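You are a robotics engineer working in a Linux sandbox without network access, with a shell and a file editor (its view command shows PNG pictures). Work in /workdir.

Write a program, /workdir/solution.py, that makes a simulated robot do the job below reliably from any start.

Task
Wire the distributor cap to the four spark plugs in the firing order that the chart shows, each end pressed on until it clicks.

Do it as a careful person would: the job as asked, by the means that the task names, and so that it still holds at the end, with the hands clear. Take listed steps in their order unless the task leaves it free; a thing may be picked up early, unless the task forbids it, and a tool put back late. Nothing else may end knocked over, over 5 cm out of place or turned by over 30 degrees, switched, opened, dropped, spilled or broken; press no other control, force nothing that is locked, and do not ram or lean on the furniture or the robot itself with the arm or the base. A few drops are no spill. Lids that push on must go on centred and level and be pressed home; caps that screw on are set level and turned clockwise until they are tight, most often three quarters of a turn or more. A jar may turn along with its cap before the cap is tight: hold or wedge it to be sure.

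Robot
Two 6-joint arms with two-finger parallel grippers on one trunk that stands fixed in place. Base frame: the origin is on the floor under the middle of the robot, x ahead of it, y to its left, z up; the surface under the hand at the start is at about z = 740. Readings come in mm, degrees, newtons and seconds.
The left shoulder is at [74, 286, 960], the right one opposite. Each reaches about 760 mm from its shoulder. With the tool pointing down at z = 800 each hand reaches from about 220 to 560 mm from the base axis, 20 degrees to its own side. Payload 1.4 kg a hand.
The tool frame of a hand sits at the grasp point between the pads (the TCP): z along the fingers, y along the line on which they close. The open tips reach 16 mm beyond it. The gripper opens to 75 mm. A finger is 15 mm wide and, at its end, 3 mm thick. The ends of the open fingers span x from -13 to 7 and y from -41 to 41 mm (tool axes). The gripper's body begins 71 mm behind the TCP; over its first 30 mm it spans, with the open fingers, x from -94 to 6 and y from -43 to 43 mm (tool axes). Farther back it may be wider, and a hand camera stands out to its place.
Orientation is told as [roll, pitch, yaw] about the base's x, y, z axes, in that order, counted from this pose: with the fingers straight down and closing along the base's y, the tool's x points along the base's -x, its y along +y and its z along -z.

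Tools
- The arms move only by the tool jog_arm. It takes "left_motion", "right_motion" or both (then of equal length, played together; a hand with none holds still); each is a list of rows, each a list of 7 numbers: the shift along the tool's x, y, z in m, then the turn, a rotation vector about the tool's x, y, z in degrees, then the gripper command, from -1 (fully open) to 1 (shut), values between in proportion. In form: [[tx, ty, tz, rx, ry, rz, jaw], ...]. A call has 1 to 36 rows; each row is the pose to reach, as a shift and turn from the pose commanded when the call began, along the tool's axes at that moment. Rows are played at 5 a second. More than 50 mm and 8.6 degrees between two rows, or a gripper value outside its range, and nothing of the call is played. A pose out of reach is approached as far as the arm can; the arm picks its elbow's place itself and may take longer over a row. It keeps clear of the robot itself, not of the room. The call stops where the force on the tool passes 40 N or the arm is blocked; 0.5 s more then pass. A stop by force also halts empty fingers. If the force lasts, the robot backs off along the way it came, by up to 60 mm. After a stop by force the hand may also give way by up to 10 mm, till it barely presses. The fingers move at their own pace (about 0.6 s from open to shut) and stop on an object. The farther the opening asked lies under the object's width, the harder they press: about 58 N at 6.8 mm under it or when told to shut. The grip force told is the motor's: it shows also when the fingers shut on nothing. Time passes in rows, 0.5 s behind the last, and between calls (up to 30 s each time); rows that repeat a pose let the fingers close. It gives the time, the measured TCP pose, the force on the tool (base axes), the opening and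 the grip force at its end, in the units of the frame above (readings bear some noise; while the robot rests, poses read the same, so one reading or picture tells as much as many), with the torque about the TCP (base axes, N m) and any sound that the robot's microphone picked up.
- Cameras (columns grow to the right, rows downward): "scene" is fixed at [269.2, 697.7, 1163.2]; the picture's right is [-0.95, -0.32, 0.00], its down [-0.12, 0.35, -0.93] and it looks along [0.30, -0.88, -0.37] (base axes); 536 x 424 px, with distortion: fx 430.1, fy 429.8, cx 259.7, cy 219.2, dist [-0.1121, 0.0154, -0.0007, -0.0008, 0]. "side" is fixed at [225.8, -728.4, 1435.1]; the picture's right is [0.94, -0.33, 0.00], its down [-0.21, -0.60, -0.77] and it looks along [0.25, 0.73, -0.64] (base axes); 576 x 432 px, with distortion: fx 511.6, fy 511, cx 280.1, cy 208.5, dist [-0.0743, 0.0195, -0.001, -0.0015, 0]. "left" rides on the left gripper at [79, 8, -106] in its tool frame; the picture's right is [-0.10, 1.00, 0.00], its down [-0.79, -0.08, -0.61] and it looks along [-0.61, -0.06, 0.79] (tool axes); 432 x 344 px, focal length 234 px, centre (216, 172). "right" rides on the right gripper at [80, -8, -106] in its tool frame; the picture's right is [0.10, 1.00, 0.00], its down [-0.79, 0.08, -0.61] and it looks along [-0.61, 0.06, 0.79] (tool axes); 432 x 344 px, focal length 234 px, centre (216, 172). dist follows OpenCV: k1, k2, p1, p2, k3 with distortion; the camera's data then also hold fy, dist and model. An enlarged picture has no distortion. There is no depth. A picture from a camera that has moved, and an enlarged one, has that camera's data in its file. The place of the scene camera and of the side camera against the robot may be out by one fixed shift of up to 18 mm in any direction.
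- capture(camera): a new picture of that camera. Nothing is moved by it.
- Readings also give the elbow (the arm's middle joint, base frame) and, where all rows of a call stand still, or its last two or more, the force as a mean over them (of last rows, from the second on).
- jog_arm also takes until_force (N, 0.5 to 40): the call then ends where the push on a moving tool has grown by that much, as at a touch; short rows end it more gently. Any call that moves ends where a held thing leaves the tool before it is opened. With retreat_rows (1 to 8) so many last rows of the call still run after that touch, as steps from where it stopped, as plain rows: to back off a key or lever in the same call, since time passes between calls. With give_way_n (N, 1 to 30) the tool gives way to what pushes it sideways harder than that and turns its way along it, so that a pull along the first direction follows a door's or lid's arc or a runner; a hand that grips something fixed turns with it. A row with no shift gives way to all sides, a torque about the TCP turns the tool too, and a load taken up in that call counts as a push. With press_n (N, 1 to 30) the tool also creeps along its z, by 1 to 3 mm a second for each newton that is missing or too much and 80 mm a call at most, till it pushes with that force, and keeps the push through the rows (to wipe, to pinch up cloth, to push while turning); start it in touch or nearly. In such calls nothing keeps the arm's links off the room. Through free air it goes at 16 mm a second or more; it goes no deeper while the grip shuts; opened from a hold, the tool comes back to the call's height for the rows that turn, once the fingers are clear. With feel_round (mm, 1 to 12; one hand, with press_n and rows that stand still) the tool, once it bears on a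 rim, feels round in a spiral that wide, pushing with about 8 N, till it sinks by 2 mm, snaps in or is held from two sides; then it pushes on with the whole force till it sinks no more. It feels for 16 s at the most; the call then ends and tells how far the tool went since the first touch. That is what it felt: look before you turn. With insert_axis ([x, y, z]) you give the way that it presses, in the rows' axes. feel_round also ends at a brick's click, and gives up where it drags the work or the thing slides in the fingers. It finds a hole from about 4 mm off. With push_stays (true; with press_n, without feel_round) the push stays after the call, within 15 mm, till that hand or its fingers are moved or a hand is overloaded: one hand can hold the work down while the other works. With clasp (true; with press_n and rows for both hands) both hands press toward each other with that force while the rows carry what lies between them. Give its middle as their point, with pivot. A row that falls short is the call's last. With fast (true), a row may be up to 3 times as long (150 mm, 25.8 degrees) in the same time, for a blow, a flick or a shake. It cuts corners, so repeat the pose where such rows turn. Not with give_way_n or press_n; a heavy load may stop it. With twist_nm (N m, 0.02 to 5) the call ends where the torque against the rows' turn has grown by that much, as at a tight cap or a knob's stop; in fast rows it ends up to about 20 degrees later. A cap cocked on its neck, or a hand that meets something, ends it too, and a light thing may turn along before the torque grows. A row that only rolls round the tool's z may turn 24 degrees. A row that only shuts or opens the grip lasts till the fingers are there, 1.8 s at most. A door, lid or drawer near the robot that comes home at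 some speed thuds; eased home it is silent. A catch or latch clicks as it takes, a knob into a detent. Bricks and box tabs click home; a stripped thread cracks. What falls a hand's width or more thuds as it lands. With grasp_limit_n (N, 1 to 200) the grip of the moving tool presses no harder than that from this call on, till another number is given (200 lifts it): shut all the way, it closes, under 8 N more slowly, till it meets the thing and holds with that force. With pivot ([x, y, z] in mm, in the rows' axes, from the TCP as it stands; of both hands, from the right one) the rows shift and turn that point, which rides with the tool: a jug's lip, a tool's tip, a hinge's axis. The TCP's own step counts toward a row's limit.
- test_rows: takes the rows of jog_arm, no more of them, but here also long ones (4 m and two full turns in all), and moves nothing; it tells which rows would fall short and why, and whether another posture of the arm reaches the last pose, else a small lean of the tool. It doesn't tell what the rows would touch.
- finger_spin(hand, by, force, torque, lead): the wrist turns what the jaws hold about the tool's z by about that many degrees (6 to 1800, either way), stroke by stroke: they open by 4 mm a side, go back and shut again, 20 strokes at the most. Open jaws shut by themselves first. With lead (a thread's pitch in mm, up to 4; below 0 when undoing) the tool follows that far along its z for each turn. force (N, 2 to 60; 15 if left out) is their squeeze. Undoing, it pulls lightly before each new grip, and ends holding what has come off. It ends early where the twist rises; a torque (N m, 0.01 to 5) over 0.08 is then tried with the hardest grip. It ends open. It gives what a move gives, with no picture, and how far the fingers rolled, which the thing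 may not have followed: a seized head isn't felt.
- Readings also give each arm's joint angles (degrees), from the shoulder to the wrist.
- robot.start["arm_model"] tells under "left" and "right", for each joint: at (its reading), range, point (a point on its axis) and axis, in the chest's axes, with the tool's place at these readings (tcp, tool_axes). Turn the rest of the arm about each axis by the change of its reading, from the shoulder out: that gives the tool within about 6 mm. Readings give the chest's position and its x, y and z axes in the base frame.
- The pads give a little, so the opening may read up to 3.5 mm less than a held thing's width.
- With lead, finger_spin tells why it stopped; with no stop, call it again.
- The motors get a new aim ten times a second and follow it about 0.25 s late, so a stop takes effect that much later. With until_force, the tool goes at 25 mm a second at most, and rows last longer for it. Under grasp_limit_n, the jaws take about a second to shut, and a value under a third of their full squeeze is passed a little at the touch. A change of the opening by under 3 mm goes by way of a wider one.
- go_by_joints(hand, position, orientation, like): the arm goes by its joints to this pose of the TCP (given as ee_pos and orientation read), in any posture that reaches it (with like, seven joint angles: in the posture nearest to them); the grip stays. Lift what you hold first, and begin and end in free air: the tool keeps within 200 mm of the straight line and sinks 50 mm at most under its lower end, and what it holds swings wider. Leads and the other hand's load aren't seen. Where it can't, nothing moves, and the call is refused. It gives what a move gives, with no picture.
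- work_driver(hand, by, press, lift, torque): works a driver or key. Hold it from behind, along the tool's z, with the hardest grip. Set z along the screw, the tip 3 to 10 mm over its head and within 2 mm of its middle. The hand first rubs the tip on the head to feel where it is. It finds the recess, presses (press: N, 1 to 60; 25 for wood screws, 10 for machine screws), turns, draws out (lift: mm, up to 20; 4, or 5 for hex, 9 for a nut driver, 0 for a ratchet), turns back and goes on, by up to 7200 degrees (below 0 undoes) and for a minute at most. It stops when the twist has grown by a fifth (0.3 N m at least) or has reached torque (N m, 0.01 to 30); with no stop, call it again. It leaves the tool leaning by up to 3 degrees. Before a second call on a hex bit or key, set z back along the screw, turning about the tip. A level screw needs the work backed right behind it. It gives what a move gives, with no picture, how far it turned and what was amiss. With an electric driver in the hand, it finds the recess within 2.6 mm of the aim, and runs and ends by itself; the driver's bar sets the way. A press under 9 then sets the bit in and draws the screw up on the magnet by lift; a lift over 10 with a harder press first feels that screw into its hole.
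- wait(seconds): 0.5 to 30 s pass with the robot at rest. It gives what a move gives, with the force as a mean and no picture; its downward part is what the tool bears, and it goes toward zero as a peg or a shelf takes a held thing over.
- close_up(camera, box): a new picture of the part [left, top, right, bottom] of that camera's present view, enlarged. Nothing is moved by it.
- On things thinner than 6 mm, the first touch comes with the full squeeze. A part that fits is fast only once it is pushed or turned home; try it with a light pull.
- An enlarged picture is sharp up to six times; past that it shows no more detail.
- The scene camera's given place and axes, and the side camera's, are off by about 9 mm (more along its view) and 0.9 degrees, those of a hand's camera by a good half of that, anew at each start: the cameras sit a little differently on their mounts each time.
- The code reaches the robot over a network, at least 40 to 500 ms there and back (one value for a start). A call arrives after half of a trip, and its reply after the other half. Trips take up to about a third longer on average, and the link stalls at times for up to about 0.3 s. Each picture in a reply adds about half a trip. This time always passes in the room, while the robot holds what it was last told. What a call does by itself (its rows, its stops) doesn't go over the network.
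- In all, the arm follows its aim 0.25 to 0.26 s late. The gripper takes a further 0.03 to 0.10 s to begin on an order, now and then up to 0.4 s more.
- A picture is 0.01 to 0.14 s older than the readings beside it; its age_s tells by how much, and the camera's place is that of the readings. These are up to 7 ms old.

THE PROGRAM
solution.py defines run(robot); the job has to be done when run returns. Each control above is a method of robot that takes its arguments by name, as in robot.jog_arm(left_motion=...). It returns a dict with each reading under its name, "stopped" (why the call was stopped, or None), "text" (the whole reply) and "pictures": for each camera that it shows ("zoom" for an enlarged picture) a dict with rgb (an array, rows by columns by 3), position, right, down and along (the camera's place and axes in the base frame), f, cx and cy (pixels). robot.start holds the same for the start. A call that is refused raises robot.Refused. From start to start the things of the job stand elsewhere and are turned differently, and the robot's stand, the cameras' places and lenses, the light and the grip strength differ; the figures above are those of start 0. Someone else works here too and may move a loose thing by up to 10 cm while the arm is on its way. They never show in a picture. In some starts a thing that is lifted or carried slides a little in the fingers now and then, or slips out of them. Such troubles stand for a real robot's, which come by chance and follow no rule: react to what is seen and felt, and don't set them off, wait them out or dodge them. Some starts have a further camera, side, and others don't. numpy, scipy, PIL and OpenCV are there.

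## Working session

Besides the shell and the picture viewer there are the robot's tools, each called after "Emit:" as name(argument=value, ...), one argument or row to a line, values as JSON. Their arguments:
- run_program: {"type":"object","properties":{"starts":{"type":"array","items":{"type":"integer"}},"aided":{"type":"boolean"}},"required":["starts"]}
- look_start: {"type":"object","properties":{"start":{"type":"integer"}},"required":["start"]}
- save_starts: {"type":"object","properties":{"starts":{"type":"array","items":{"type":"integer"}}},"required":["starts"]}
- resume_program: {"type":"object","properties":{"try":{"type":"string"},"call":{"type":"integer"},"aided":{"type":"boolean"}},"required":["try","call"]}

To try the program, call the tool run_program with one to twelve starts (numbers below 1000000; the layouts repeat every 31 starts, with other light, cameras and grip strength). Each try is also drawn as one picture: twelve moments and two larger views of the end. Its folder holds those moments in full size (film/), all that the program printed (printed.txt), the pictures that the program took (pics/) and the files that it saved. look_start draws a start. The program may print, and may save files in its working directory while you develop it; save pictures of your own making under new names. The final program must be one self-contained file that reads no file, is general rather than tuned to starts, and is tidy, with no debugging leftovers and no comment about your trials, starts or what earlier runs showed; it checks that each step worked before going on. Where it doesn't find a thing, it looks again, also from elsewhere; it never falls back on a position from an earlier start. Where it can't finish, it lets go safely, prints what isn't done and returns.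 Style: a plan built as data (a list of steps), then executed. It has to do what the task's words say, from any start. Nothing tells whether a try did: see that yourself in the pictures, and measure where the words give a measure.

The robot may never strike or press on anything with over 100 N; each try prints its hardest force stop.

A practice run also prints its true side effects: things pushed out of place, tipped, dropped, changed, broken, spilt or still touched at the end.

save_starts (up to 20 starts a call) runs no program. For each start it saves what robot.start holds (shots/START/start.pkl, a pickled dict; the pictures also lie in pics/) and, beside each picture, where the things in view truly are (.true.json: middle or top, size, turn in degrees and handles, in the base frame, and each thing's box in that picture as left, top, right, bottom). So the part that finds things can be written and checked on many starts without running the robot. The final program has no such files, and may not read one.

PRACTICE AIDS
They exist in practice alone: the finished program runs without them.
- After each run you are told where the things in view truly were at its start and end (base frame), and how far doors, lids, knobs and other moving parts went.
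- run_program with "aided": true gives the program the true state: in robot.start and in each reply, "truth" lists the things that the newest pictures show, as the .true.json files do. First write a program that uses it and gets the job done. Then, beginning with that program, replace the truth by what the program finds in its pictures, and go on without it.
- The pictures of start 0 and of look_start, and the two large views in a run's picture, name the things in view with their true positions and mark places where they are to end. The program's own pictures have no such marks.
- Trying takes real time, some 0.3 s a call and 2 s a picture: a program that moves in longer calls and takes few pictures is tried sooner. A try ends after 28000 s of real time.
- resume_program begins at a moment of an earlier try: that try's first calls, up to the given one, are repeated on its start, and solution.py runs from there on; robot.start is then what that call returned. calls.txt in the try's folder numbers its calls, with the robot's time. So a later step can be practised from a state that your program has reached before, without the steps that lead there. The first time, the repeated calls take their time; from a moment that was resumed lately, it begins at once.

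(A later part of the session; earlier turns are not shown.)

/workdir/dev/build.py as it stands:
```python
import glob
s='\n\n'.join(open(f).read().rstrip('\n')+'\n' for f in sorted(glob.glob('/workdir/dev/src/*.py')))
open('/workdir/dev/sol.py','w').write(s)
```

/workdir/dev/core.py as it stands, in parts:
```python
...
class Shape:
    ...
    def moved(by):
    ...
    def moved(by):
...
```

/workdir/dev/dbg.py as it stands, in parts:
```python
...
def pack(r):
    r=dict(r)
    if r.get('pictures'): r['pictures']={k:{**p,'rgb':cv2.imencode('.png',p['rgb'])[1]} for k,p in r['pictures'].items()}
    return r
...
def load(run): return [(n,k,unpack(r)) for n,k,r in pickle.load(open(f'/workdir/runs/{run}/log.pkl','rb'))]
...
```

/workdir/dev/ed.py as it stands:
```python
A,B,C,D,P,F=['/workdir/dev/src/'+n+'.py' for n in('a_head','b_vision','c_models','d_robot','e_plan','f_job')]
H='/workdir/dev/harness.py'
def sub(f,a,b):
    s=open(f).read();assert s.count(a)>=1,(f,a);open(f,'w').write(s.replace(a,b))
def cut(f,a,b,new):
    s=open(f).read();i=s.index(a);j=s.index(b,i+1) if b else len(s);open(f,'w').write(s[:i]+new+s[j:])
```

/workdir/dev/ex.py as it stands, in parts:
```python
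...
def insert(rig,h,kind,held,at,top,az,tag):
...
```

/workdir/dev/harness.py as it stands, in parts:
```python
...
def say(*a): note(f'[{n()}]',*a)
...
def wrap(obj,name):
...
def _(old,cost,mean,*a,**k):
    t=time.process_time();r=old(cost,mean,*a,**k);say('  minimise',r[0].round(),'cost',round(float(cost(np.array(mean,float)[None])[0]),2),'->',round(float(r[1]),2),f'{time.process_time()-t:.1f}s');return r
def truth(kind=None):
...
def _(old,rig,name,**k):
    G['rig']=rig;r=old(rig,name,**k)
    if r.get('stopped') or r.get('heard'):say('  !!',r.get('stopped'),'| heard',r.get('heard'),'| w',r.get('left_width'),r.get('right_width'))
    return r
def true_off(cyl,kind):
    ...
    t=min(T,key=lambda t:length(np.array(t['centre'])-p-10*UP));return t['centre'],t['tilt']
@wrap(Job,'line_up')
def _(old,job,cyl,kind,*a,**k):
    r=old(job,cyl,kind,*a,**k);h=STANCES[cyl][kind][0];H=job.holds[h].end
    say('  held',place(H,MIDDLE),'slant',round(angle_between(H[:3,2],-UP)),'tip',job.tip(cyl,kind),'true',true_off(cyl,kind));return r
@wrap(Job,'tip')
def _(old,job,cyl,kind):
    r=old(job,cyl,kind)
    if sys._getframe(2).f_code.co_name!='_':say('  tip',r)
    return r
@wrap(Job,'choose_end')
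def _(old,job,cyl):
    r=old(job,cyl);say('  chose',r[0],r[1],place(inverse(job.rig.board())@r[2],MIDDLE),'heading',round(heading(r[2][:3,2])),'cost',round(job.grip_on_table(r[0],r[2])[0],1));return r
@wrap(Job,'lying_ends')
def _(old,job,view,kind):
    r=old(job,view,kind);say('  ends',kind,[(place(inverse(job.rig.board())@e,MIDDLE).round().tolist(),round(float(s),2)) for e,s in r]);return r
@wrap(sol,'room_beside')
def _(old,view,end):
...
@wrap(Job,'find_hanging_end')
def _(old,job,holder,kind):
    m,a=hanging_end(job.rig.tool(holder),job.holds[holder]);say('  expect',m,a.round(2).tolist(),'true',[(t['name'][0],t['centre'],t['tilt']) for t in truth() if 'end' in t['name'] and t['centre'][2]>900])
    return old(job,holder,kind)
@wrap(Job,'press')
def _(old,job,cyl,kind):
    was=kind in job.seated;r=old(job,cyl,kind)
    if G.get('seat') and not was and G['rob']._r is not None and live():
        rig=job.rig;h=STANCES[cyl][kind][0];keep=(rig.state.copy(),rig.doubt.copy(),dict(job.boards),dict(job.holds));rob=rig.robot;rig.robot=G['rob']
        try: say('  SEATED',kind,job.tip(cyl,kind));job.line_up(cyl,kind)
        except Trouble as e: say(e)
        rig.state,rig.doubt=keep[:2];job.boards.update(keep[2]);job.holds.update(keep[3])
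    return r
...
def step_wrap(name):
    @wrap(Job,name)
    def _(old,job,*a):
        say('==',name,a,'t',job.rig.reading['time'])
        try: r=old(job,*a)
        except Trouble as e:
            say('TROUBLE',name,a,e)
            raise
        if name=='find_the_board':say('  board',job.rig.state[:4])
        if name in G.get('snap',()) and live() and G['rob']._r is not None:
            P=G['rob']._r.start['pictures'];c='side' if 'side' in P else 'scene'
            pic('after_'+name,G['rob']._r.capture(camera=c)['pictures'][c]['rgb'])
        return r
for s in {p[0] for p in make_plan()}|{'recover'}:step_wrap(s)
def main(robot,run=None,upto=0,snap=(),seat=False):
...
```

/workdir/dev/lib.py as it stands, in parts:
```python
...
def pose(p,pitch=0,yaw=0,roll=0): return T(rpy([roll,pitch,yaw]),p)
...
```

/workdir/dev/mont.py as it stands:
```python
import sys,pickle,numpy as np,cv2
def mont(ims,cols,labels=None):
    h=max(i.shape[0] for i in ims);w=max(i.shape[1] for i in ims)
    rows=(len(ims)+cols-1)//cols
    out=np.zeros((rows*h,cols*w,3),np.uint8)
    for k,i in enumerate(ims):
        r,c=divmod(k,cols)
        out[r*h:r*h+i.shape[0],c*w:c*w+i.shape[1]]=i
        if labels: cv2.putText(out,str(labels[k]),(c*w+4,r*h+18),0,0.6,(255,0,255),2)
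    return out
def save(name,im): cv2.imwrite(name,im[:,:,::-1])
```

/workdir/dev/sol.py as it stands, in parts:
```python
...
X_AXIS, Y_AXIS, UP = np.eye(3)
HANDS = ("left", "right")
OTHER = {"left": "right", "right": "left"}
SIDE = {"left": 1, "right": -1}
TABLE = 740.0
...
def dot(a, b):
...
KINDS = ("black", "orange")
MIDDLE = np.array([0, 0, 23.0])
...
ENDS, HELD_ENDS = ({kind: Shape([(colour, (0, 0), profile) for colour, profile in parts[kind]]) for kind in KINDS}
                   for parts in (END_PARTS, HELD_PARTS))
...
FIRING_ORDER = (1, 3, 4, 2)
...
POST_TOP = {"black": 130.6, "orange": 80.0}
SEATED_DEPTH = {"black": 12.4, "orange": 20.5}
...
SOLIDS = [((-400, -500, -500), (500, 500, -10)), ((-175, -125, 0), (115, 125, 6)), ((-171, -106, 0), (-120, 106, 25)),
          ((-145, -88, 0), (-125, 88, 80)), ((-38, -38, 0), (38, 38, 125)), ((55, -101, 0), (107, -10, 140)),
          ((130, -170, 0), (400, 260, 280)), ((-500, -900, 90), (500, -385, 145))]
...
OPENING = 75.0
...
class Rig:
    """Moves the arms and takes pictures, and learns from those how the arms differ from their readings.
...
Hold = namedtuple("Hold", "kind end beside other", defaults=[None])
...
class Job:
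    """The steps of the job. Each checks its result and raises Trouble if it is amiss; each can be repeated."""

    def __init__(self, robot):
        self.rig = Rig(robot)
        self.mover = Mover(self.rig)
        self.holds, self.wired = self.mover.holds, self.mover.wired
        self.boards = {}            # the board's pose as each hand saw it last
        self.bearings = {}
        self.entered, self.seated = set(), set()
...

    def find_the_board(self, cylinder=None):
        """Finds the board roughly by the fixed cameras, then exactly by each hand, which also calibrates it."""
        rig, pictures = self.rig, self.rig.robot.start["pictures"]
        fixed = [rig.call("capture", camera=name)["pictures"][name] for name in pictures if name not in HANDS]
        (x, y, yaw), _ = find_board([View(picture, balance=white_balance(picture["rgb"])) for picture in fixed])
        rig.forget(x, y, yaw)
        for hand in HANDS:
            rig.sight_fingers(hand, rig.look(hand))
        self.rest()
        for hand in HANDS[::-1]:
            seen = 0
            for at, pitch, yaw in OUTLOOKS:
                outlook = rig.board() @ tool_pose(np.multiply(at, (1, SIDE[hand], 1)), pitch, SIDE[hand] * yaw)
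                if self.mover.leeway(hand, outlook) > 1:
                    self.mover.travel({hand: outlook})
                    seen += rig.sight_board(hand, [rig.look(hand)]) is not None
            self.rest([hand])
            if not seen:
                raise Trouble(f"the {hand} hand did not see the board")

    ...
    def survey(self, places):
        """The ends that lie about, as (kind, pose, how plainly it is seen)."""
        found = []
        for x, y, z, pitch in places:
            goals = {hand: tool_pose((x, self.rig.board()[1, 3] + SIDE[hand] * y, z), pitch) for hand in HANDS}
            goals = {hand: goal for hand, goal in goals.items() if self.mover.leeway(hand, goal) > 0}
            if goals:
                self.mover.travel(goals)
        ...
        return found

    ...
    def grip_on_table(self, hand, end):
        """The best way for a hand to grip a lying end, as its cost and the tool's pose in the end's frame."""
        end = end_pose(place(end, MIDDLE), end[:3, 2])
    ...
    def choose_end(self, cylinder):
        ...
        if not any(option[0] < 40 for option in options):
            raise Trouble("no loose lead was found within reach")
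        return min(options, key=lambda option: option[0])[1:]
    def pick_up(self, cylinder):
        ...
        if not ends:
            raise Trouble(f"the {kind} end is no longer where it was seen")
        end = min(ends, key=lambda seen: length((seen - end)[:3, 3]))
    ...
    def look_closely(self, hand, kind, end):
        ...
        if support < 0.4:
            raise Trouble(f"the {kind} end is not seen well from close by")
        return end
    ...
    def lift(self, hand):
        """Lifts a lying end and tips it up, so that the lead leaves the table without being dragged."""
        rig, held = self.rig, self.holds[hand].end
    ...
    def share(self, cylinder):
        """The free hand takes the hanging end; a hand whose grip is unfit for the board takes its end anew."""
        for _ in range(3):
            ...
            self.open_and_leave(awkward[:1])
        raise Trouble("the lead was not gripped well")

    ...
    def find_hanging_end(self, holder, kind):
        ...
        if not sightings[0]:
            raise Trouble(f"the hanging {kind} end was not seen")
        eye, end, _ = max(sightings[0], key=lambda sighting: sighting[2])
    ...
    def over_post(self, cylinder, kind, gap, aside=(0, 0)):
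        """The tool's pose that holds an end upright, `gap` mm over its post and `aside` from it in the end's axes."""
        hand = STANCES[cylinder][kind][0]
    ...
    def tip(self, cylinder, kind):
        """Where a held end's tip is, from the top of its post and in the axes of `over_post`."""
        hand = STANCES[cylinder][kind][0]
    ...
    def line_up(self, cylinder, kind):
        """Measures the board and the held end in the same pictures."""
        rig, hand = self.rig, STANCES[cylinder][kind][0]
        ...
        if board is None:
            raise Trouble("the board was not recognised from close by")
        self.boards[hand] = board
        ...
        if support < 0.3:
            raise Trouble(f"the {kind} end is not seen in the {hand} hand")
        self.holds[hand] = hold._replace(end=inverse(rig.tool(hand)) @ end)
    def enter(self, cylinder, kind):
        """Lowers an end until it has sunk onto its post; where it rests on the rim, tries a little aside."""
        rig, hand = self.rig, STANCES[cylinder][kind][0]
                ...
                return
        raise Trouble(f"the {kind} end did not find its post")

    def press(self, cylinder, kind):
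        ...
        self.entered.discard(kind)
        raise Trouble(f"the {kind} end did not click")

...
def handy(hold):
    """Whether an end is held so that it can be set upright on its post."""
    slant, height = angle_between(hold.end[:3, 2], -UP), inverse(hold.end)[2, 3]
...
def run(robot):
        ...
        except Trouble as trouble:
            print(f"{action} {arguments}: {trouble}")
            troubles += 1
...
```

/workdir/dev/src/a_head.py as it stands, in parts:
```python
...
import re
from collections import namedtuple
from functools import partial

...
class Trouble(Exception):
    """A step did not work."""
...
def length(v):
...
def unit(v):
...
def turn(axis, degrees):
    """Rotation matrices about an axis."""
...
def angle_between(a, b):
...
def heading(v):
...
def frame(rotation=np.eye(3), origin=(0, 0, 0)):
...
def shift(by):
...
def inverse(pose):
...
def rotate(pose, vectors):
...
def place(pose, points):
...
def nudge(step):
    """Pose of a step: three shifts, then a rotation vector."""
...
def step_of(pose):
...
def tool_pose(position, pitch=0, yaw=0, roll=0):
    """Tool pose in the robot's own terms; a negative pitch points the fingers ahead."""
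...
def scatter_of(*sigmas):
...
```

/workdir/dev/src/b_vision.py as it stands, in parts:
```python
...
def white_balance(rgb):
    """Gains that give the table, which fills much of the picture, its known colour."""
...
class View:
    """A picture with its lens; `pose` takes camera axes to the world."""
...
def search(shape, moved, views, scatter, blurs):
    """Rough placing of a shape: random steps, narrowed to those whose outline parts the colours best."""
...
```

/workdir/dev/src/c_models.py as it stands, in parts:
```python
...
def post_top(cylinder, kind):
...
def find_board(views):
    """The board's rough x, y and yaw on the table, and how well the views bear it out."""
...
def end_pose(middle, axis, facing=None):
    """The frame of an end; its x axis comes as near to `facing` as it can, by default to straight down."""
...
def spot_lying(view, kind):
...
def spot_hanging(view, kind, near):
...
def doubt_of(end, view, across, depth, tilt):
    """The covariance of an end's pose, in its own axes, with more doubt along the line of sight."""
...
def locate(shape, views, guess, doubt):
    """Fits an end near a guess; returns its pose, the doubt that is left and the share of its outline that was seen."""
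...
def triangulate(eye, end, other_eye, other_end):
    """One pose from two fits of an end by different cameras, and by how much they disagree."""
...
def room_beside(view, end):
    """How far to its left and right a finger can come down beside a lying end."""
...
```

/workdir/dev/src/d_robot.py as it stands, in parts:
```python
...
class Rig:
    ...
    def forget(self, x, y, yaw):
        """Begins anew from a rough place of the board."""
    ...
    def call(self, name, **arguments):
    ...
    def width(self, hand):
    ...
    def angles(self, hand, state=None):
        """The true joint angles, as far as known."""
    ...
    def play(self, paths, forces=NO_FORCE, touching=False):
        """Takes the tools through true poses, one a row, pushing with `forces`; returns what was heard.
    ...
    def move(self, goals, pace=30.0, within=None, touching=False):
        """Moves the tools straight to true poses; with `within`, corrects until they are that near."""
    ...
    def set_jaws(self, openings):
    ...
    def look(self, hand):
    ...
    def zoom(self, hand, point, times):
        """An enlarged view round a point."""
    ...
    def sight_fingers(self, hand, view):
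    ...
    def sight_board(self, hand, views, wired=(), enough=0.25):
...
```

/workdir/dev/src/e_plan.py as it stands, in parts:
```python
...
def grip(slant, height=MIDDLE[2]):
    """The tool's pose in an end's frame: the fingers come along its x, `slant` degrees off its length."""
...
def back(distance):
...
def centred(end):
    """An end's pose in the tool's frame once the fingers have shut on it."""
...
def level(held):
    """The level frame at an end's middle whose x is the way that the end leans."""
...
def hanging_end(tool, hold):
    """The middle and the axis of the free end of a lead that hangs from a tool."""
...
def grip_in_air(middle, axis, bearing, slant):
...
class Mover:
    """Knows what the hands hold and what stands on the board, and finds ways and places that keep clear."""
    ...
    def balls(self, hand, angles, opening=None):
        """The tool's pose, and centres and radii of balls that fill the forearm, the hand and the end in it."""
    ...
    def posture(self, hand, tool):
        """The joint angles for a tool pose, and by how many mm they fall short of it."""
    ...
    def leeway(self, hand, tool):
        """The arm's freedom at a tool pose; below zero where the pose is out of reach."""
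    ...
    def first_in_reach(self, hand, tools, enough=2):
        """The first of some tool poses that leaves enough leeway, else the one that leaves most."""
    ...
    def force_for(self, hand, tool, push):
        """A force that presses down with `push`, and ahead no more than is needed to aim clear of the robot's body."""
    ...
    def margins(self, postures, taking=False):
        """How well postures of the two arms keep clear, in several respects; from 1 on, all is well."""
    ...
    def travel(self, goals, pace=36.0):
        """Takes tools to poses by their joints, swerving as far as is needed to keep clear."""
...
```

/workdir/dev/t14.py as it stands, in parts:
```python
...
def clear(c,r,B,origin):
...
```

```bash
cd /workdir && cat > dev/src/f_job.py <<'EOF'
# ---------------------------------------------------------------- the job

# Which hand sets an end of a cylinder's lead, and the usual, least and greatest bearing of its fingers.
Stance = namedtuple("Stance", "hand usual least greatest")
STANCES = {1: {"black": Stance("right", 68, 40, 100), "orange": Stance("left", -25, -76, 10)},
           3: {"black": Stance("left", -68, -100, -40), "orange": Stance("right", 20, -10, 76)},
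           4: {"black": Stance("left", -85, -110, -50), "orange": Stance("right", 20, -10, 80)},
           2: {"black": Stance("right", 85, 50, 110), "orange": Stance("left", -25, -45, 10)}}
# Where a left hand looks at the board from: a place in the board's frame, pitch and yaw.
OUTLOOKS = [((-210, 130, 230), -10, -15), ((-170, 110, 190), -5, -45), ((-170, 70, 200), -45, -35)]
# Where a left hand looks for leads from, round by round: x, y from the cap, z and pitch.
SURVEYS = [[(260, 240, 980, 5), (400, 240, 980, 5)], [(250, 170, 1030, 10), (480, 260, 980, -10), (320, 320, 980, 5)]]
# The usual meeting for each holder (see Mover.meeting), and how its tilt and bearings change from attempt to attempt.
MEETINGS = {"left": (-195, 270, 280, 52, -65, 35), "right": (-195, 60, 280, 52, 65, -35)}
VARIANTS = [(0, 0, 0), (13, 0, 0), (-12, -25, 25), (0, 25, -25)]
CARRY_HEIGHT = 280
HELD_WIDTHS = (12, 19.5)
HANDY_SLANTS = {"black": (50, 86), "orange": (50, 74)}
ENTERED_DEPTH = {"black": 2.8, "orange": 5.5}
MOST_TROUBLES = 8


def lying(end):
    """An end's frame turned about its axis so that its x points down."""
    return end_pose(place(end, MIDDLE), end[:3, 2])


def apart(end, other):
    return length(place(end, MIDDLE) - place(other, MIDDLE))


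def handy(hold):
    """Whether an end is held so that it can be set upright on its post."""
    slant, height = angle_between(hold.end[:3, 2], -UP), inverse(hold.end)[2, 3]
    least, greatest = HANDY_SLANTS[hold.kind]
    return hold.end[0, 2] < 0 and least < slant < greatest and 12 < height < 36


class Job:
    """The steps of the job. Each checks its result and raises Trouble if it is amiss; each can be repeated."""

    def __init__(self, robot):
        self.rig = Rig(robot)
        self.mover = Mover(self.rig)
        self.holds, self.wired = self.mover.holds, self.mover.wired
        self.boards = {}            # the board's pose as each hand saw it last
        self.bearings = {}
        self.entered, self.seated = set(), set()
        self.failed_picks = []      # ends that could not be picked up
        self.failed_takes = 0

    def resting(self, hand):
        return tool_pose((290, 300 * SIDE[hand], 1010))

    def rest(self, hands=HANDS):
        self.mover.travel({hand: self.resting(hand) for hand in hands})

    def find_the_board(self):
        """Finds the board roughly by the fixed cameras, then exactly by each hand, which also calibrates it."""
        rig = self.rig
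        fixed = [name for name in rig.robot.start["pictures"] if name not in HANDS]
        for cameras in (fixed, HANDS):
            pictures = [rig.call("capture", camera=name)["pictures"][name] for name in cameras]
            rough, score = find_board([View(picture, balance=white_balance(picture["rgb"])) for picture in pictures])
            rig.forget(*rough)
            if score > 0.3:
                break
        else:
            raise Trouble("no camera shows the board")
        for hand in HANDS:
            rig.sight_fingers(hand, rig.look(hand))
        self.rest()
        for hand in HANDS[::-1]:
            seen = 0
            for at, pitch, yaw in OUTLOOKS:
                outlook = rig.board() @ tool_pose(np.multiply(at, (1, SIDE[hand], 1)), pitch, SIDE[hand] * yaw)
                if self.mover.leeway(hand, outlook) > 1:
                    self.mover.travel({hand: outlook})
                    seen += rig.sight_board(hand, [rig.look(hand)]) is not None
            self.rest([hand])
            if not seen:
                raise Trouble(f"the {hand} hand did not see the board")

    # ---- picking a lead up

    def survey(self, places):
        """The ends that lie about, as (kind, pose, how plainly it is seen)."""
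        found, cap_y = [], self.rig.board()[1, 3]
        for x, y, z, pitch in places:
            self.mover.travel({hand: self.mover.first_in_reach(hand, [
                tool_pose((x - 20 * k, cap_y + SIDE[hand] * (y - 8 * k), z), pitch - 5 * k) for k in range(6)]) for hand in HANDS})
            for hand in HANDS:
                view = self.rig.look(hand)
                found += [(kind, *end) for kind in KINDS for end in self.lying_ends(view, kind)]
        return found

    def loose(self, view, kind, end):
        """Whether what a view shows of an end is not one that is on its post already."""
        posts = [place(self.rig.board(), post_top(cylinder, kind) + 10 * UP) for cylinder in self.wired]
        return all(angle_between(place(end, MIDDLE) - view.pose[:3, 3], post - view.pose[:3, 3]) > 4 for post in posts)

    def lying_ends(self, view, kind):
        fits = [locate(ENDS[kind], [view], end, doubt_of(end, view, 3, 6, 6))
                for end in spot_lying(view, kind) if self.loose(view, kind, end)]
        return [(lying(end), support) for end, _, support in fits if support > 0.55]

    def grip_on_table(self, hand, end):
        """The best way for a hand to grip a lying end, as its cost and the tool's pose in the end's frame."""
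        slants = np.array([62, 70, 78, 90, 105, 118])
        grips = np.array([grip(slant) @ frame(turn(UP, spin)) for spin in (0, 180) for slant in slants])
        tools = shift(np.array([0, 30, 60])[:, None, None] * UP) @ end @ grips
        _, centres, radii = self.mover.balls(hand, self.mover.posture(hand, tools)[0], 45)
        gaps = (self.mover.distance(centres, SOLIDS[2:]) - radii).min((0, -1))
        lack = 6 * np.maximum(3 - self.mover.leeway(hand, tools).min(0), 0) + np.maximum(8 - gaps, 0)
        costs = np.r_[slants - 62, slants + 20] / 10 + lack
        return costs.min(), grips[costs.argmin()]

    def effort(self, cylinder, kind, end, support):
        """How hard it would be to lift a cylinder's lead by this end."""
        hand = STANCES[cylinder][kind].hand
        across = max(-SIDE[hand] * place(inverse(self.rig.board()) @ end, MIDDLE)[1], 0)
        tried = sum(apart(end, other) < 25 for other in self.failed_picks)
        return self.grip_on_table(hand, end)[0] + 3 * (kind == "black") + across / 20 + 4 * tried + 20 * max(0.7 - support, 0)

    def choose_end(self, cylinder):
        """The end to lift: plainly seen, easy to grip, and of a lead that would be no easier for a later cylinder."""
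        later, ends = FIRING_ORDER[FIRING_ORDER.index(cylinder) + 1:], []
        for places in SURVEYS:
            ends += self.survey(places)
            efforts = [self.effort(cylinder, *seen) for seen in ends]
            if min(efforts, default=np.inf) < 15:
                break
        if min(efforts, default=np.inf) > 45:
            raise Trouble("no loose lead was found within reach")

        def put_off(kind, end):
            lead = [seen for seen in ends if apart(seen[1], end) < (15 if seen[0] == kind else 60)]
            return min([self.effort(number, *seen) for number in later for seen in lead] + [12])

        scores = [effort - 0.6 * put_off(kind, end) for effort, (kind, end, _) in zip(efforts, ends)]
        return ends[np.argmin(scores)][:2]

    def pick_up(self, cylinder):
        if self.holds:
            return
        rig = self.rig
        kind, end = self.choose_end(cylinder)
        hand = STANCES[cylinder][kind].hand
        self.failed_picks.append(end)
        rig.openings[hand] = OPENING
        tool = end @ self.grip_on_table(hand, end)[1]
        above = self.mover.first_in_reach(hand, [shift(rise * UP) @ tool for rise in (110, 90, 70)])
        self.mover.travel({hand: above, OTHER[hand]: self.resting(OTHER[hand])})
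        view = rig.look(hand)
        ends = [seen for seen, _ in self.lying_ends(view, kind) if apart(seen, end) < 40]
        if not ends:
            raise Trouble(f"the {kind} end is no longer where it was seen")
        end = min(ends, key=partial(apart, end))
        cost, hold = self.grip_on_table(hand, end)
        if cost > 30:
            raise Trouble(f"there is no room to grip the {kind} end")
        left, right = room_beside(view, end)
        rig.openings[hand] = left + right
        hold = shift((-5.5, (left - right) / 2, 0)) @ hold
        rig.move({hand: shift(35 * UP) @ end @ hold}, within=3)
        end = self.look_closely(hand, kind, end)
        rig.move({hand: shift(10 * UP) @ end @ hold}, within=1.5)
        rig.move({hand: end @ hold}, pace=8, touching=True)
        self.shut_on(hand, kind, end, np.cross(end[:3, 2], UP) * (1 if kind == "black" else -1))
        self.failed_picks.pop()
        self.lift(hand)

    def look_closely(self, hand, kind, end):
        """Finds an end anew near its last place, or a little farther off if it has moved."""
        middle = place(end, MIDDLE)
        views = [self.rig.look(hand), self.rig.zoom(hand, middle, 2.5)]
        fits = [locate(ENDS[kind], views, end, doubt_of(end, views[0], 4, 8, 3))]
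        if fits[0].support < 0.55:
            spots = spot_lying(views[0], kind) if middle[2] < TABLE + 40 else spot_hanging(views[0], kind, middle)
            fits += [locate(ENDS[kind], views, at, doubt_of(at, views[0], 4, 15, 8)) for at in spots if apart(at, end) < 45]
        found = max(fits, key=lambda one: one.support)
        if found.support < 0.4:
            raise Trouble(f"the {kind} end is not seen well from close by")
        return lying(found.end)

    def shut_on(self, hand, kind, end, beside):
        to_tool = inverse(self.rig.tool(hand))
        self.rig.set_jaws({hand: 0})
        self.holds[hand] = Hold(kind, centred(to_tool @ end), rotate(to_tool, beside))
        self.check_holds()

    def lost(self):
        return [hand for hand in self.holds if not HELD_WIDTHS[0] < self.rig.width(hand) < HELD_WIDTHS[1]]

    def check_holds(self):
        for hand in self.lost():
            raise Trouble(f"the {hand} hand does not hold the {self.holds[hand].kind} end")

    def lift(self, hand):
        """Lifts a lying end and tips it up, so that the lead leaves the table without being dragged."""
        rig, held = self.rig, self.holds[hand].end
        end = rig.tool(hand) @ held
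        ahead = unit(end[:3, 2] * [1, 1, 0])
        rig.move({hand: self.mover.first_in_reach(hand, [shift(70 * UP + far * ahead) @ rig.tool(hand) for far in (15, 0)])}, pace=20)
        ends = [frame(turn(np.cross(ahead, UP), tip) @ end[:3, :3], end[:3, 3] + 230 * UP + far * ahead)
                for tip in (45, 30, 15, 0) for far in (70, 35, 0)]
        rig.move({hand: self.mover.first_in_reach(hand, ends @ inverse(held), 5)}, pace=25)
        self.check_holds()

    # ---- getting an end into each hand

    def share(self, cylinder):
        """The free hand takes the hanging end; a hand whose grip is unfit for the board takes its end anew."""
        for _ in range(4):
            awkward = [hand for hand, hold in self.holds.items() if not handy(hold)]
            if self.seated or len(self.holds) == 2 and not awkward:
                return
            if len(self.holds) == 2:
                self.open_and_leave(awkward[:1])
            self.failed_takes += 1
            self.take_hanging_end(*self.holds, VARIANTS[(self.failed_takes - 1) % len(VARIANTS)])
            self.failed_takes -= 1
        raise Trouble("the lead was not gripped well")

    def present(self, holder, variant):
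        """Holds the lead out to the free hand; returns the hanging end and the bearing and slant to take it at."""
        rig, taker, hold = self.rig, OTHER[holder], self.holds[holder]._replace(miss=np.zeros((2, 3)))
        usual = np.r_[MEETINGS[holder], AIR_SLANTS[OTHER[hold.kind]][0]]
        usual[3:6] += np.multiply(variant, (1, SIDE[holder], SIDE[holder]))
        self.holds[holder], rig.openings[taker] = hold, 55
        meeting, holding, taking = self.mover.meeting(holder, usual)
        for _ in range(3):
            self.mover.travel({holder: holding, taker: taking @ back(110)}, pace=30)
            rig.call("wait", seconds=1.2)
            self.check_holds()
            end, tool = self.find_hanging_end(holder), rig.tool(holder)
            miss = np.array([place(end, MIDDLE), end[:3, 2]]) - hanging_end(tool, hold)
            self.holds[holder] = hold._replace(miss=miss @ level(tool @ hold.end)[:3, :3])
            before = meeting
            meeting, holding, taking = self.mover.meeting(holder, usual, before)
            if length(meeting[:5] - before[:5]) < 15:
                break
        return end, meeting[5:]

    def take_hanging_end(self, holder, variant):
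        rig, taker, kind = self.rig, OTHER[holder], OTHER[self.holds[holder].kind]
        end, approach = self.present(holder, variant)
        for distance in (80, 40, 0, 0, 0):
            rig.move({taker: grip_in_air(place(end, MIDDLE), end[:3, 2], *approach) @ back(distance)}, pace=18)
            end = self.look_closely(taker, kind, end)
            if (np.abs(place(inverse(rig.tool(taker)) @ end, MIDDLE)) < (5, 14, 4)).all():
                break
        else:
            raise Trouble(f"the hanging {kind} end did not come between the fingers")
        across = np.cross(end[:3, 2], (rig.tool(holder) - end)[:3, 3])
        self.shut_on(taker, kind, end, unit(np.cross(across, end[:3, 2])))

    def find_hanging_end(self, holder):
        """The pose of the hanging end, from both hands' cameras or, failing that, from one."""
        kind = OTHER[self.holds[holder].kind]
        expected, axis = hanging_end(self.rig.tool(holder), self.holds[holder])
        sightings = []
        for hand in HANDS:
            view = self.rig.look(hand)
            fits = [locate(ENDS[kind], [view], end, doubt_of(end, view, 4, 30, 10))
                    for end in spot_hanging(view, kind, expected) if self.loose(view, kind, end)]
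            sightings.append([(view.pose[:3, 3], end, support) for end, _, support in fits
                              if support > 0.4 and length(place(end, MIDDLE) - expected) < 130])
        pairs = [(one[2] + other[2], *triangulate(*one[:2], *other[:2])) for one in sightings[0] for other in sightings[1]]
        pairs = [(support - miss / 30, end) for support, end, miss in pairs if miss < 25]
        if pairs:
            return max(pairs, key=lambda pair: pair[0])[1]
        eye, end, support = max(sum(sightings, []), key=lambda sighting: sighting[2], default=(None, None, 0))
        if support < 0.55:
            raise Trouble(f"the hanging {kind} end was not seen")
        normal = unit(np.cross(place(end, MIDDLE) - eye, end[:3, 2]))
        return end_pose(place(end, MIDDLE), unit(axis - normal * dot(normal, axis) + end[:3, 2]))

    def open_and_leave(self, hands):
        rig = self.rig
        for hand in hands:
            self.holds.pop(hand, None)
        rig.set_jaws(dict.fromkeys(hands, 34))
        if any(rig.width(hand) < 24 for hand in hands):
            rig.set_jaws(dict.fromkeys(hands, 40))
        rig.move({hand: self.mover.first_in_reach(hand, [rig.tool(hand) @ back(far) for far in (50, 44, 38, 32)])
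                  for hand in hands}, pace=18, touching=True)

    # ---- setting its ends

    def over_post(self, cylinder, kind, gap, aside=(0, 0)):
        """The tool's pose that holds an end upright, `gap` mm over its post and `aside` from it in the end's axes."""
        hand = STANCES[cylinder][kind].hand
        post = self.boards.get(hand, self.rig.board()) @ frame(turn(UP, self.bearings[kind]), post_top(cylinder, kind))
        return post @ shift((*aside, gap)) @ inverse(self.holds[hand].end)

    def tip(self, cylinder, kind):
        """Where a held end's tip is, from the top of its post and in the axes of `over_post`."""
        hand = STANCES[cylinder][kind].hand
        held = self.holds[hand].end
        return (inverse(self.over_post(cylinder, kind, 0) @ held) @ self.rig.tool(hand) @ held)[:3, 3]

    def choose_bearing(self, cylinder, kind):
        """Turns a hand's stance so that the arm has room to move and to press."""
        hand, usual, least, greatest = STANCES[cylinder][kind]
        self.bearings[kind] = bearings = np.arange(least, greatest + 1, 2)
        tools = np.array([self.over_post(cylinder, kind, gap) for gap in (-SEATED_DEPTH[kind], 30, 150)])
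        sideways = length(self.mover.force_for(hand, tools[0], 22)[:, :2])
        scores = np.minimum(self.mover.leeway(hand, tools).min(0), 10) - 1.5 * sideways - np.abs(bearings - usual) / 8
        self.bearings[kind] = bearings[scores.argmax()]

    def carry(self, cylinder):
        if self.seated:
            return
        self.boards.clear()
        for kind in KINDS:
            self.choose_bearing(cylinder, kind)
        hands = {kind: stance.hand for kind, stance in STANCES[cylinder].items()}
        self.mover.travel({hands[kind]: self.over_post(cylinder, kind, CARRY_HEIGHT - POST_TOP[kind]) for kind in KINDS}, pace=28)
        self.rig.move({hands[kind]: self.over_post(cylinder, kind, 25) for kind in KINDS}, pace=25)
        self.check_holds()

    def line_up(self, cylinder, kind):
        """Measures the board and the held end in the same pictures."""
        if kind in self.seated:
            return
        rig, hand = self.rig, STANCES[cylinder][kind].hand
        hold = self.holds[hand]
        views = [rig.look(hand), rig.zoom(hand, place(rig.tool(hand) @ hold.end, (0, 0, 12)), 2.2)]
        board = rig.sight_board(hand, views, self.wired)
        if board is None:
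            raise Trouble("the board was not recognised from close by")
        self.boards[hand] = board
        end, _, support = locate(HELD_ENDS[kind], views[1:], rig.tool(hand) @ hold.end, scatter_of(4, 0.8, 3, 1, 4, 0.01))
        if support < 0.3:
            raise Trouble(f"the {kind} end is not seen in the {hand} hand")
        self.holds[hand] = hold._replace(end=inverse(rig.tool(hand)) @ end)
        if not self.entered and not handy(self.holds[hand]):
            raise Trouble(f"the {kind} end sits badly in the {hand} hand")

    def enter(self, cylinder, kind):
        """Lowers an end until it has sunk onto its post; where it rests on the rim, tries a little aside."""
        if kind in self.seated:
            return
        rig, hand = self.rig, STANCES[cylinder][kind].hand
        gaps, pushes = np.array([(3, 0), (2, 0), (1, 0), (0, 0.5), (-2, 1), (-4, 2), (-5, 3), (-6, 4), (-6, 4), (-6, 4)]).T
        for aside in ((0, 0), (0, 0), (2.5, 0), (-2.5, 0), (5, 0), (-5, 0)):
            rig.move({hand: self.over_post(cylinder, kind, 6, aside)}, pace=8)
            self.line_up(cylinder, kind)
            path = np.array([self.over_post(cylinder, kind, gap, aside) for gap in gaps])
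            rig.play({hand: path}, -pushes[:, None] * UP, touching=True)
            self.check_holds()
            if ENTERED_DEPTH[kind] < -self.tip(cylinder, kind)[2] < SEATED_DEPTH[kind] + 4:
                self.entered.add(kind)
                return
        raise Trouble(f"the {kind} end did not find its post")

    def press(self, cylinder, kind):
        """Presses an end until it clicks; one that was not heard must hold against a light pull."""
        if kind in self.seated:
            return
        rig, hand = self.rig, STANCES[cylinder][kind].hand
        home = self.over_post(cylinder, kind, -SEATED_DEPTH[kind], self.tip(cylinder, kind)[:2])
        for push in (19, 24, 29):
            forces = np.array([0.5, 1, 1, 1])[:, None] * self.mover.force_for(hand, home, push)
            heard = rig.play({hand: np.array([home] * 4)}, forces, touching=True)
            heard += rig.play({hand: np.array([home] * 2)}, touching=True)
            if "snap" in heard:
                break
        else:
            rig.play({hand: np.array([home] * 4)}, 4 * UP, touching=True)
            if self.tip(cylinder, kind)[2] > 4 - SEATED_DEPTH[kind]:
                raise Trouble(f"the {kind} end did not click")
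            rig.play({hand: np.array([home] * 2)}, touching=True)
        self.seated.add(kind)

    def let_go(self, cylinder):
        if cylinder not in self.wired:
            self.open_and_leave(HANDS)
            self.wired.append(cylinder)
        self.rise(HANDS, CARRY_HEIGHT)
        self.entered.clear()
        self.seated.clear()
        self.failed_takes = 0

    def rise(self, hands, height):
        """Takes hands straight up to a height over the table, or as far as they reach."""
        rig, shares = self.rig, np.array([1, 0.8, 0.6, 0.4, 0.2])[:, None]
        rig.move({hand: self.mover.first_in_reach(hand, shift(shares * max(TABLE + height - rig.tool(hand)[2, 3], 0) * UP) @ rig.tool(hand), 0)
                  for hand in hands}, pace=25)

    # ---- when something goes wrong

    def recover(self):
        """Opens hands that have lost their end, and brings what is not fast on a post up into free air."""
        rig, lost = self.rig, self.lost()
        for hand in lost:
            del self.holds[hand]
        if lost:
            rig.set_jaws(dict.fromkeys(lost, 45))
        if len(self.holds) == 1 and len(self.seated) < 2:
            free = OTHER[next(iter(self.holds))]
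            rig.move({free: self.mover.first_in_reach(free, [rig.tool(free) @ back(far) for far in (70, 50, 30, 0)])}, pace=20)
        self.entered &= self.seated
        if not self.seated:
            self.rise(HANDS, 230)

    def give_up(self):
        """Lays a held lead down beside the board, unless it is on a post, and takes the hands away."""
        rig = self.rig
        self.recover()
        if self.holds and not self.seated:
            hand, hold = next(iter(self.holds.items()))
            if OTHER[hand] in self.holds:
                self.open_and_leave([OTHER[hand]])
            ends = end_pose(place(rig.board(), (-130, 230 * SIDE[hand], 15)), turn(UP, [0, 30, -30, 60, -60]) @ X_AXIS)
            down = self.mover.first_in_reach(hand, ends @ inverse(hold.end))
            self.mover.travel({hand: shift(230 * UP) @ down, OTHER[hand]: self.resting(OTHER[hand])})
            rig.move({hand: down}, pace=20, touching=True)
        if self.holds:
            self.open_and_leave(list(self.holds))
        self.rise(HANDS, CARRY_HEIGHT)
        self.rest()


Step = namedtuple("Step", "action cylinder kind", defaults=[None, None])


def make_plan():
    """The job as a list of steps."""
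    plan = [Step("find_the_board")]
    for cylinder in FIRING_ORDER:
        plan += [Step(action, cylinder) for action in ("pick_up", "share", "carry")]
        plan += [Step(action, cylinder, kind) for action in ("line_up", "enter", "press") for kind in KINDS]
        plan += [Step("let_go", cylinder)]
    return plan + [Step("rest")]


def execute(job, plan):
    """Does the steps in turn. After trouble it goes back to the first step for that cylinder."""
    at, upset, troubles = 0, False, Counter()
    while at < len(plan):
        step = plan[at]
        try:
            if upset:
                job.recover()
            getattr(job, step.action)(*(argument for argument in step[1:] if argument))
            at, upset = at + 1, False
        except Trouble as trouble:
            print(" ".join(str(part) for part in step if part) + f": {trouble}")
            upset, troubles[step.cylinder] = True, troubles[step.cylinder] + 1
            if troubles[step.cylinder] > MOST_TROUBLES:
                raise
            while at and step.cylinder and step.action != "let_go" and plan[at - 1].cylinder == step.cylinder:
                at -= 1


def run(robot):
    job = Job(robot)
    try:
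        execute(job, make_plan())
    except Trouble:
        with suppress(Trouble):
            job.give_up()
    missing = [str(cylinder) for cylinder in FIRING_ORDER if cylinder not in job.wired]
    print("Not wired: cylinder " + ", ".join(missing) if missing else "All four leads are on.")
EOF
python3 - <<'EOF'
import sys;sys.path.insert(0,'/workdir/dev')
from ed import *
sub(A,"from collections import namedtuple\n","from collections import Counter, namedtuple\nfrom contextlib import suppress\n")
sub(H,"say('  minimise',r[0].round(),'cost',round(float(cost(np.array(mean,float)[None])[0]),2),'->',round(float(r[1]),2),","say('  minimise',r.round(),'cost',round(float(cost(np.array(mean,float)[None])[0]),2),'->',round(float(cost(r[None])[0]),2),")
cut(H,"@wrap(Job,'line_up')","@wrap(Job,'tip')","""@wrap(Job,'line_up')
def _(old,job,cyl,kind,*a,**k):
    if kind in job.seated: return
    try: return old(job,cyl,kind,*a,**k)
    finally:
        h=STANCES[cyl][kind][0];H=job.holds[h].end
        say('  held',place(H,MIDDLE),'slant',round(angle_between(H[:3,2],-UP)),'tip',job.tip(cyl,kind),'true',true_off(cyl,kind),'bearing',job.bearings[kind])
@wrap(sol,'find_board')
def _(old,views):
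    r=old(views);say('  rough',r[0],round(r[1],2));return r
@wrap(Mover,'force_for')
def _(old,m,hand,tool,push):
    r=old(m,hand,tool,push)
    if r.ndim==1:say('  force',r)
    return r
""")
cut(H,"@wrap(Job,'choose_end')","@wrap(Job,'lying_ends')","""@wrap(Job,'choose_end')
def _(old,job,cyl):
    r=old(job,cyl);h=STANCES[cyl][r[0]].hand;say('  chose',h,r[0],place(inverse(job.rig.board())@r[1],MIDDLE),'heading',round(heading(r[1][:3,2])),'cost',round(job.grip_on_table(h,r[1])[0],1));return r
""")
sub(H,"def _(old,job,holder,kind):","def _(old,job,holder):")
sub(H,"return old(job,holder,kind)","r=old(job,holder);say('  found',place(r,MIDDLE),r[:3,2].round(2).tolist());return r")
sub(H,"try: say('  SEATED',kind,job.tip(cyl,kind));job.line_up(cyl,kind)","job.seated.discard(kind)\n        try: say('  SEATED',kind,job.tip(cyl,kind));job.line_up(cyl,kind)")
sub(H,"        rig.state,rig.doubt=keep[:2];","        job.seated.add(kind);rig.state,rig.doubt=keep[:2];")
sub(H,"    def _(old,job,*a):\n        say('==',name","    def _(old,job,*a):\n        if sys._getframe(2).f_code.co_name not in('execute','run'): return old(job,*a)\n        say('==',name")
sub(H,"|{'recover'}","|{'recover','give_up'}")
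sub(H,"    if r.get('stopped') or r.get('heard'):","    m=re.search(r'out of reach.*?\\(row (\\d+): (.*?); short by ([\\d.]+) mm',r.get('text',''))\n    if m:say('  !! short',m.groups(),{a:len(b) for a,b in k.items()})\n    if r.get('stopped') or r.get('heard'):")
EOF
python3 dev/build.py
cat > dev/fake.py <<'EOF'
# dry run on a fake robot that moves exactly and shows the start pictures
import sys;sys.path.insert(0,'/workdir/dev')
from dbg import *
d=pickle.load(open('/workdir/shots/0/start.pkl','rb'))
V=False
class R:
    Refused=KeyError;start=d
    def __init__(s):s.r=dict(d)
    def wait(s,**k):return s.r
    def jog_arm(s,**k):
        r=dict(s.r)
        for h in HANDS:
            if h+'_motion' in k:
                rows=np.array(k[h+'_motion']);assert len(rows)<=36
                P=[np.eye(4)]+[nudge(x[:6]*([1000]*3+[1]*3)) for x in rows]
                st=np.array([step_of(inverse(a)@b) for a,b in zip(P,P[1:])]);assert length(st[:,:3]).max()<50 and length(st[:,3:]).max()<8.6,st
                ro,pi,ya=r[h+'_orientation'];T=tool_pose(r[h+'_ee_pos'],pi,ya,ro)@P[-1]
                r[h+'_ee_pos']=T[:3,3].tolist();r[h+'_orientation']=Rotation.from_matrix(T[:3,:3]@np.diag([-1.,1,-1])).as_euler('xyz',degrees=True).tolist()
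                r[h+'_width']=max(16,(1-rows[-1,6])*37.5)
        if V:print('   rows',len(rows),[(np.round(r[h+'_ee_pos']).tolist(),np.round(r[h+'_orientation']).tolist()) for h in HANDS])
        r['stopped']=None;r['text']='';r['heard']='snap';s.r=r;return r
om=sol.minimise
def mm(cost,mean,*a,**k):
    t=time.time();r=om(cost,mean,*a,**k)
    if len(r)==7 or V:print('  min',r.round(),round(cost(r[None])[0],2),round(time.time()-t,1))
    return r
sol.minimise=mm
Job.look_closely=lambda s,h,k,e:e
Job.find_hanging_end=lambda s,h:end_pose(*hanging_end(s.rig.tool(h),s.holds[h]))
if __name__=='__main__':
 for wired,cyl,h,kind in (([],1,'left','orange'),([],1,'right','black'),([1],3,'right','orange'),([1,3],4,'left','black'),([1,3,4],2,'right','black'),([1,3,4],2,'left','orange')):
  for bx,by in ((554,-61),(435,-180)):
    print(wired,h,kind,bx,by)
    job=Job(R());rig=job.rig;rig.forget(bx,by,0);job.rest();job.wired+=wired
    end=end_pose(np.array([max(bx-250,250),by+SIDE[h]*220,749.]),turn(UP,10)@X_AXIS);c,g=job.grip_on_table(h,end);print('  grip',c)
    job.mover.travel({h:shift(110*UP)@end@g});rig.move({h:end@g});job.shut_on(h,kind,end,np.cross(end[:3,2],UP)*(1 if kind=="black" else -1));job.lift(h)
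    job.share(cyl);job.carry(cyl);print('  ',job.bearings,job.mover.margins({x:rig.angles(x) for x in HANDS}))
    if by==-61:
        for k in KINDS:job.press(cyl,k)
        job.let_go(cyl)
    else: job.give_up()
EOF
export OMP_NUM_THREADS=1; python3 dev/fake.py
```

```text
[] left orange 554 -61
  grip 0.0
  min [-198.  247.  266.   52.  -75.   55.   74.] 0.05 0.5
  min [-198.  247.  266.   52.  -75.   55.   74.] 0.05 0.4
   {'black': np.int64(68), 'orange': np.int64(-26)} [4.1 0.8 3.4 1.1 4.8 4.1]
[] left orange 435 -180
  grip 0.0
  min [-191.  299.  278.   52.  -60.   71.   74.] 0.07 0.5
  min [-191.  299.  278.   52.  -60.   71.   74.] 0.07 0.3
   {'black': np.int64(68), 'orange': np.int64(-66)} [4.3 0.8 1.9 1.1 4.8 4.1]
[] right black 554 -61
  grip 0.0
  min [-199.  -32.  257.   51.   85.  -48.   69.] 0.22 0.4
  min [-197.  -33.  257.   52.   86.  -46.   69.] 0.22 0.3
   {'black': np.int64(68), 'orange': np.int64(-26)} [3.6 0.8 4.2 1.1 4.8 4. ]
[] right black 435 -180
  grip 0.0
  min [-189.    7.  274.   51.   78.  -56.   69.] 0.18 0.5
  min [-189.    7.  274.   51.   78.  -56.   69.] 0.18 0.4
   {'black': np.int64(68), 'orange': np.int64(-70)} [3.8 0.8 3.1 1.1 4.8 4. ]
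[1] right orange 554 -61
  grip 0.0
  min [-219.   15.  287.   48.   41.  -32.   74.] 0.1 0.5
  min [-218.   15.  287.   48.   41.  -32.   73.] 0.1 0.4
   {'black': np.int64(-68), 'orange': np.int64(20)} [ 4.8 -1.9  3.1 -0.9  3.8  5.4]
[1] right orange 435 -180
  grip 0.0
  min [-191.   95.  275.   51.   12.  -48.   74.] 0.09 0.5
  min [-191.   94.  275.   51.   12.  -48.   74.] 0.09 0.3
   {'black': np.int64(-68), 'orange': np.int64(68)} [ 5.3 -1.9  1.9 -0.7  3.8  5.4]
[1, 3] left black 554 -61
  grip 0.0
  min [-195.  268.  280.   52.  -31.   21.   68.] 0.07 0.5
  min [-195.  268.  280.   52.  -31.   21.   68.] 0.07 0.4
   {'black': np.int64(-68), 'orange': np.int64(20)} [ 4.1 -1.2  2.   0.8  6.3  2.3]
[1, 3] left black 435 -180
  grip 0.0
  min [-190.  297.  274.   53.   -3.   38.   67.] 0.09 0.5
  min [-190.  297.  274.   53.   -3.   38.   67.] 0.09 0.3
   {'black': np.int64(-86), 'orange': np.int64(62)} [ 4.4 -0.5  2.1  0.8  6.1  2.3]
[1, 3, 4] right black 554 -61
  grip 0.0
  min [-224.   90.  269.   45.   79.  -59.   68.] 0.39 0.5
  min [-222.   90.  267.   46.   79.  -57.   69.] 0.37 0.4
   {'black': np.int64(76), 'orange': np.int64(-25)} [ 4.4 -1.2  3.5 -1.8  5.5  3.3]
[1, 3, 4] right black 435 -180
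  grip 0.0
  min [-187.  109.  289.   51.   64.  -69.   69.] 0.28 0.5
  min [-187.  109.  288.   51.   64.  -69.   69.] 0.28 0.4
   {'black': np.int64(82), 'orange': np.int64(-37)} [ 1.1 -1.3  2.6 -1.7  5.4  3.3]
[1, 3, 4] left orange 554 -61
  grip 0.0
  min [-200.  300.  258.   52.  -80.   50.   74.] 0.06 0.5
  min [-200.  300.  259.   52.  -80.   49.   74.] 0.06 0.4
   {'black': np.int64(84), 'orange': np.int64(-25)} [ 5.1 -1.2  1.9 -1.6  5.5  3.4]
[1, 3, 4] left orange 435 -180
  grip 0.0
  min [-190.  369.  276.   51.  -66.   64.   74.] 0.09 0.5
  min [-190.  369.  276.   51.  -65.   64.   74.] 0.09 0.4
   {'black': np.int64(82), 'orange': np.int64(-39)} [ 1.1 -1.3  1.4 -1.7  5.4  3.4]
```

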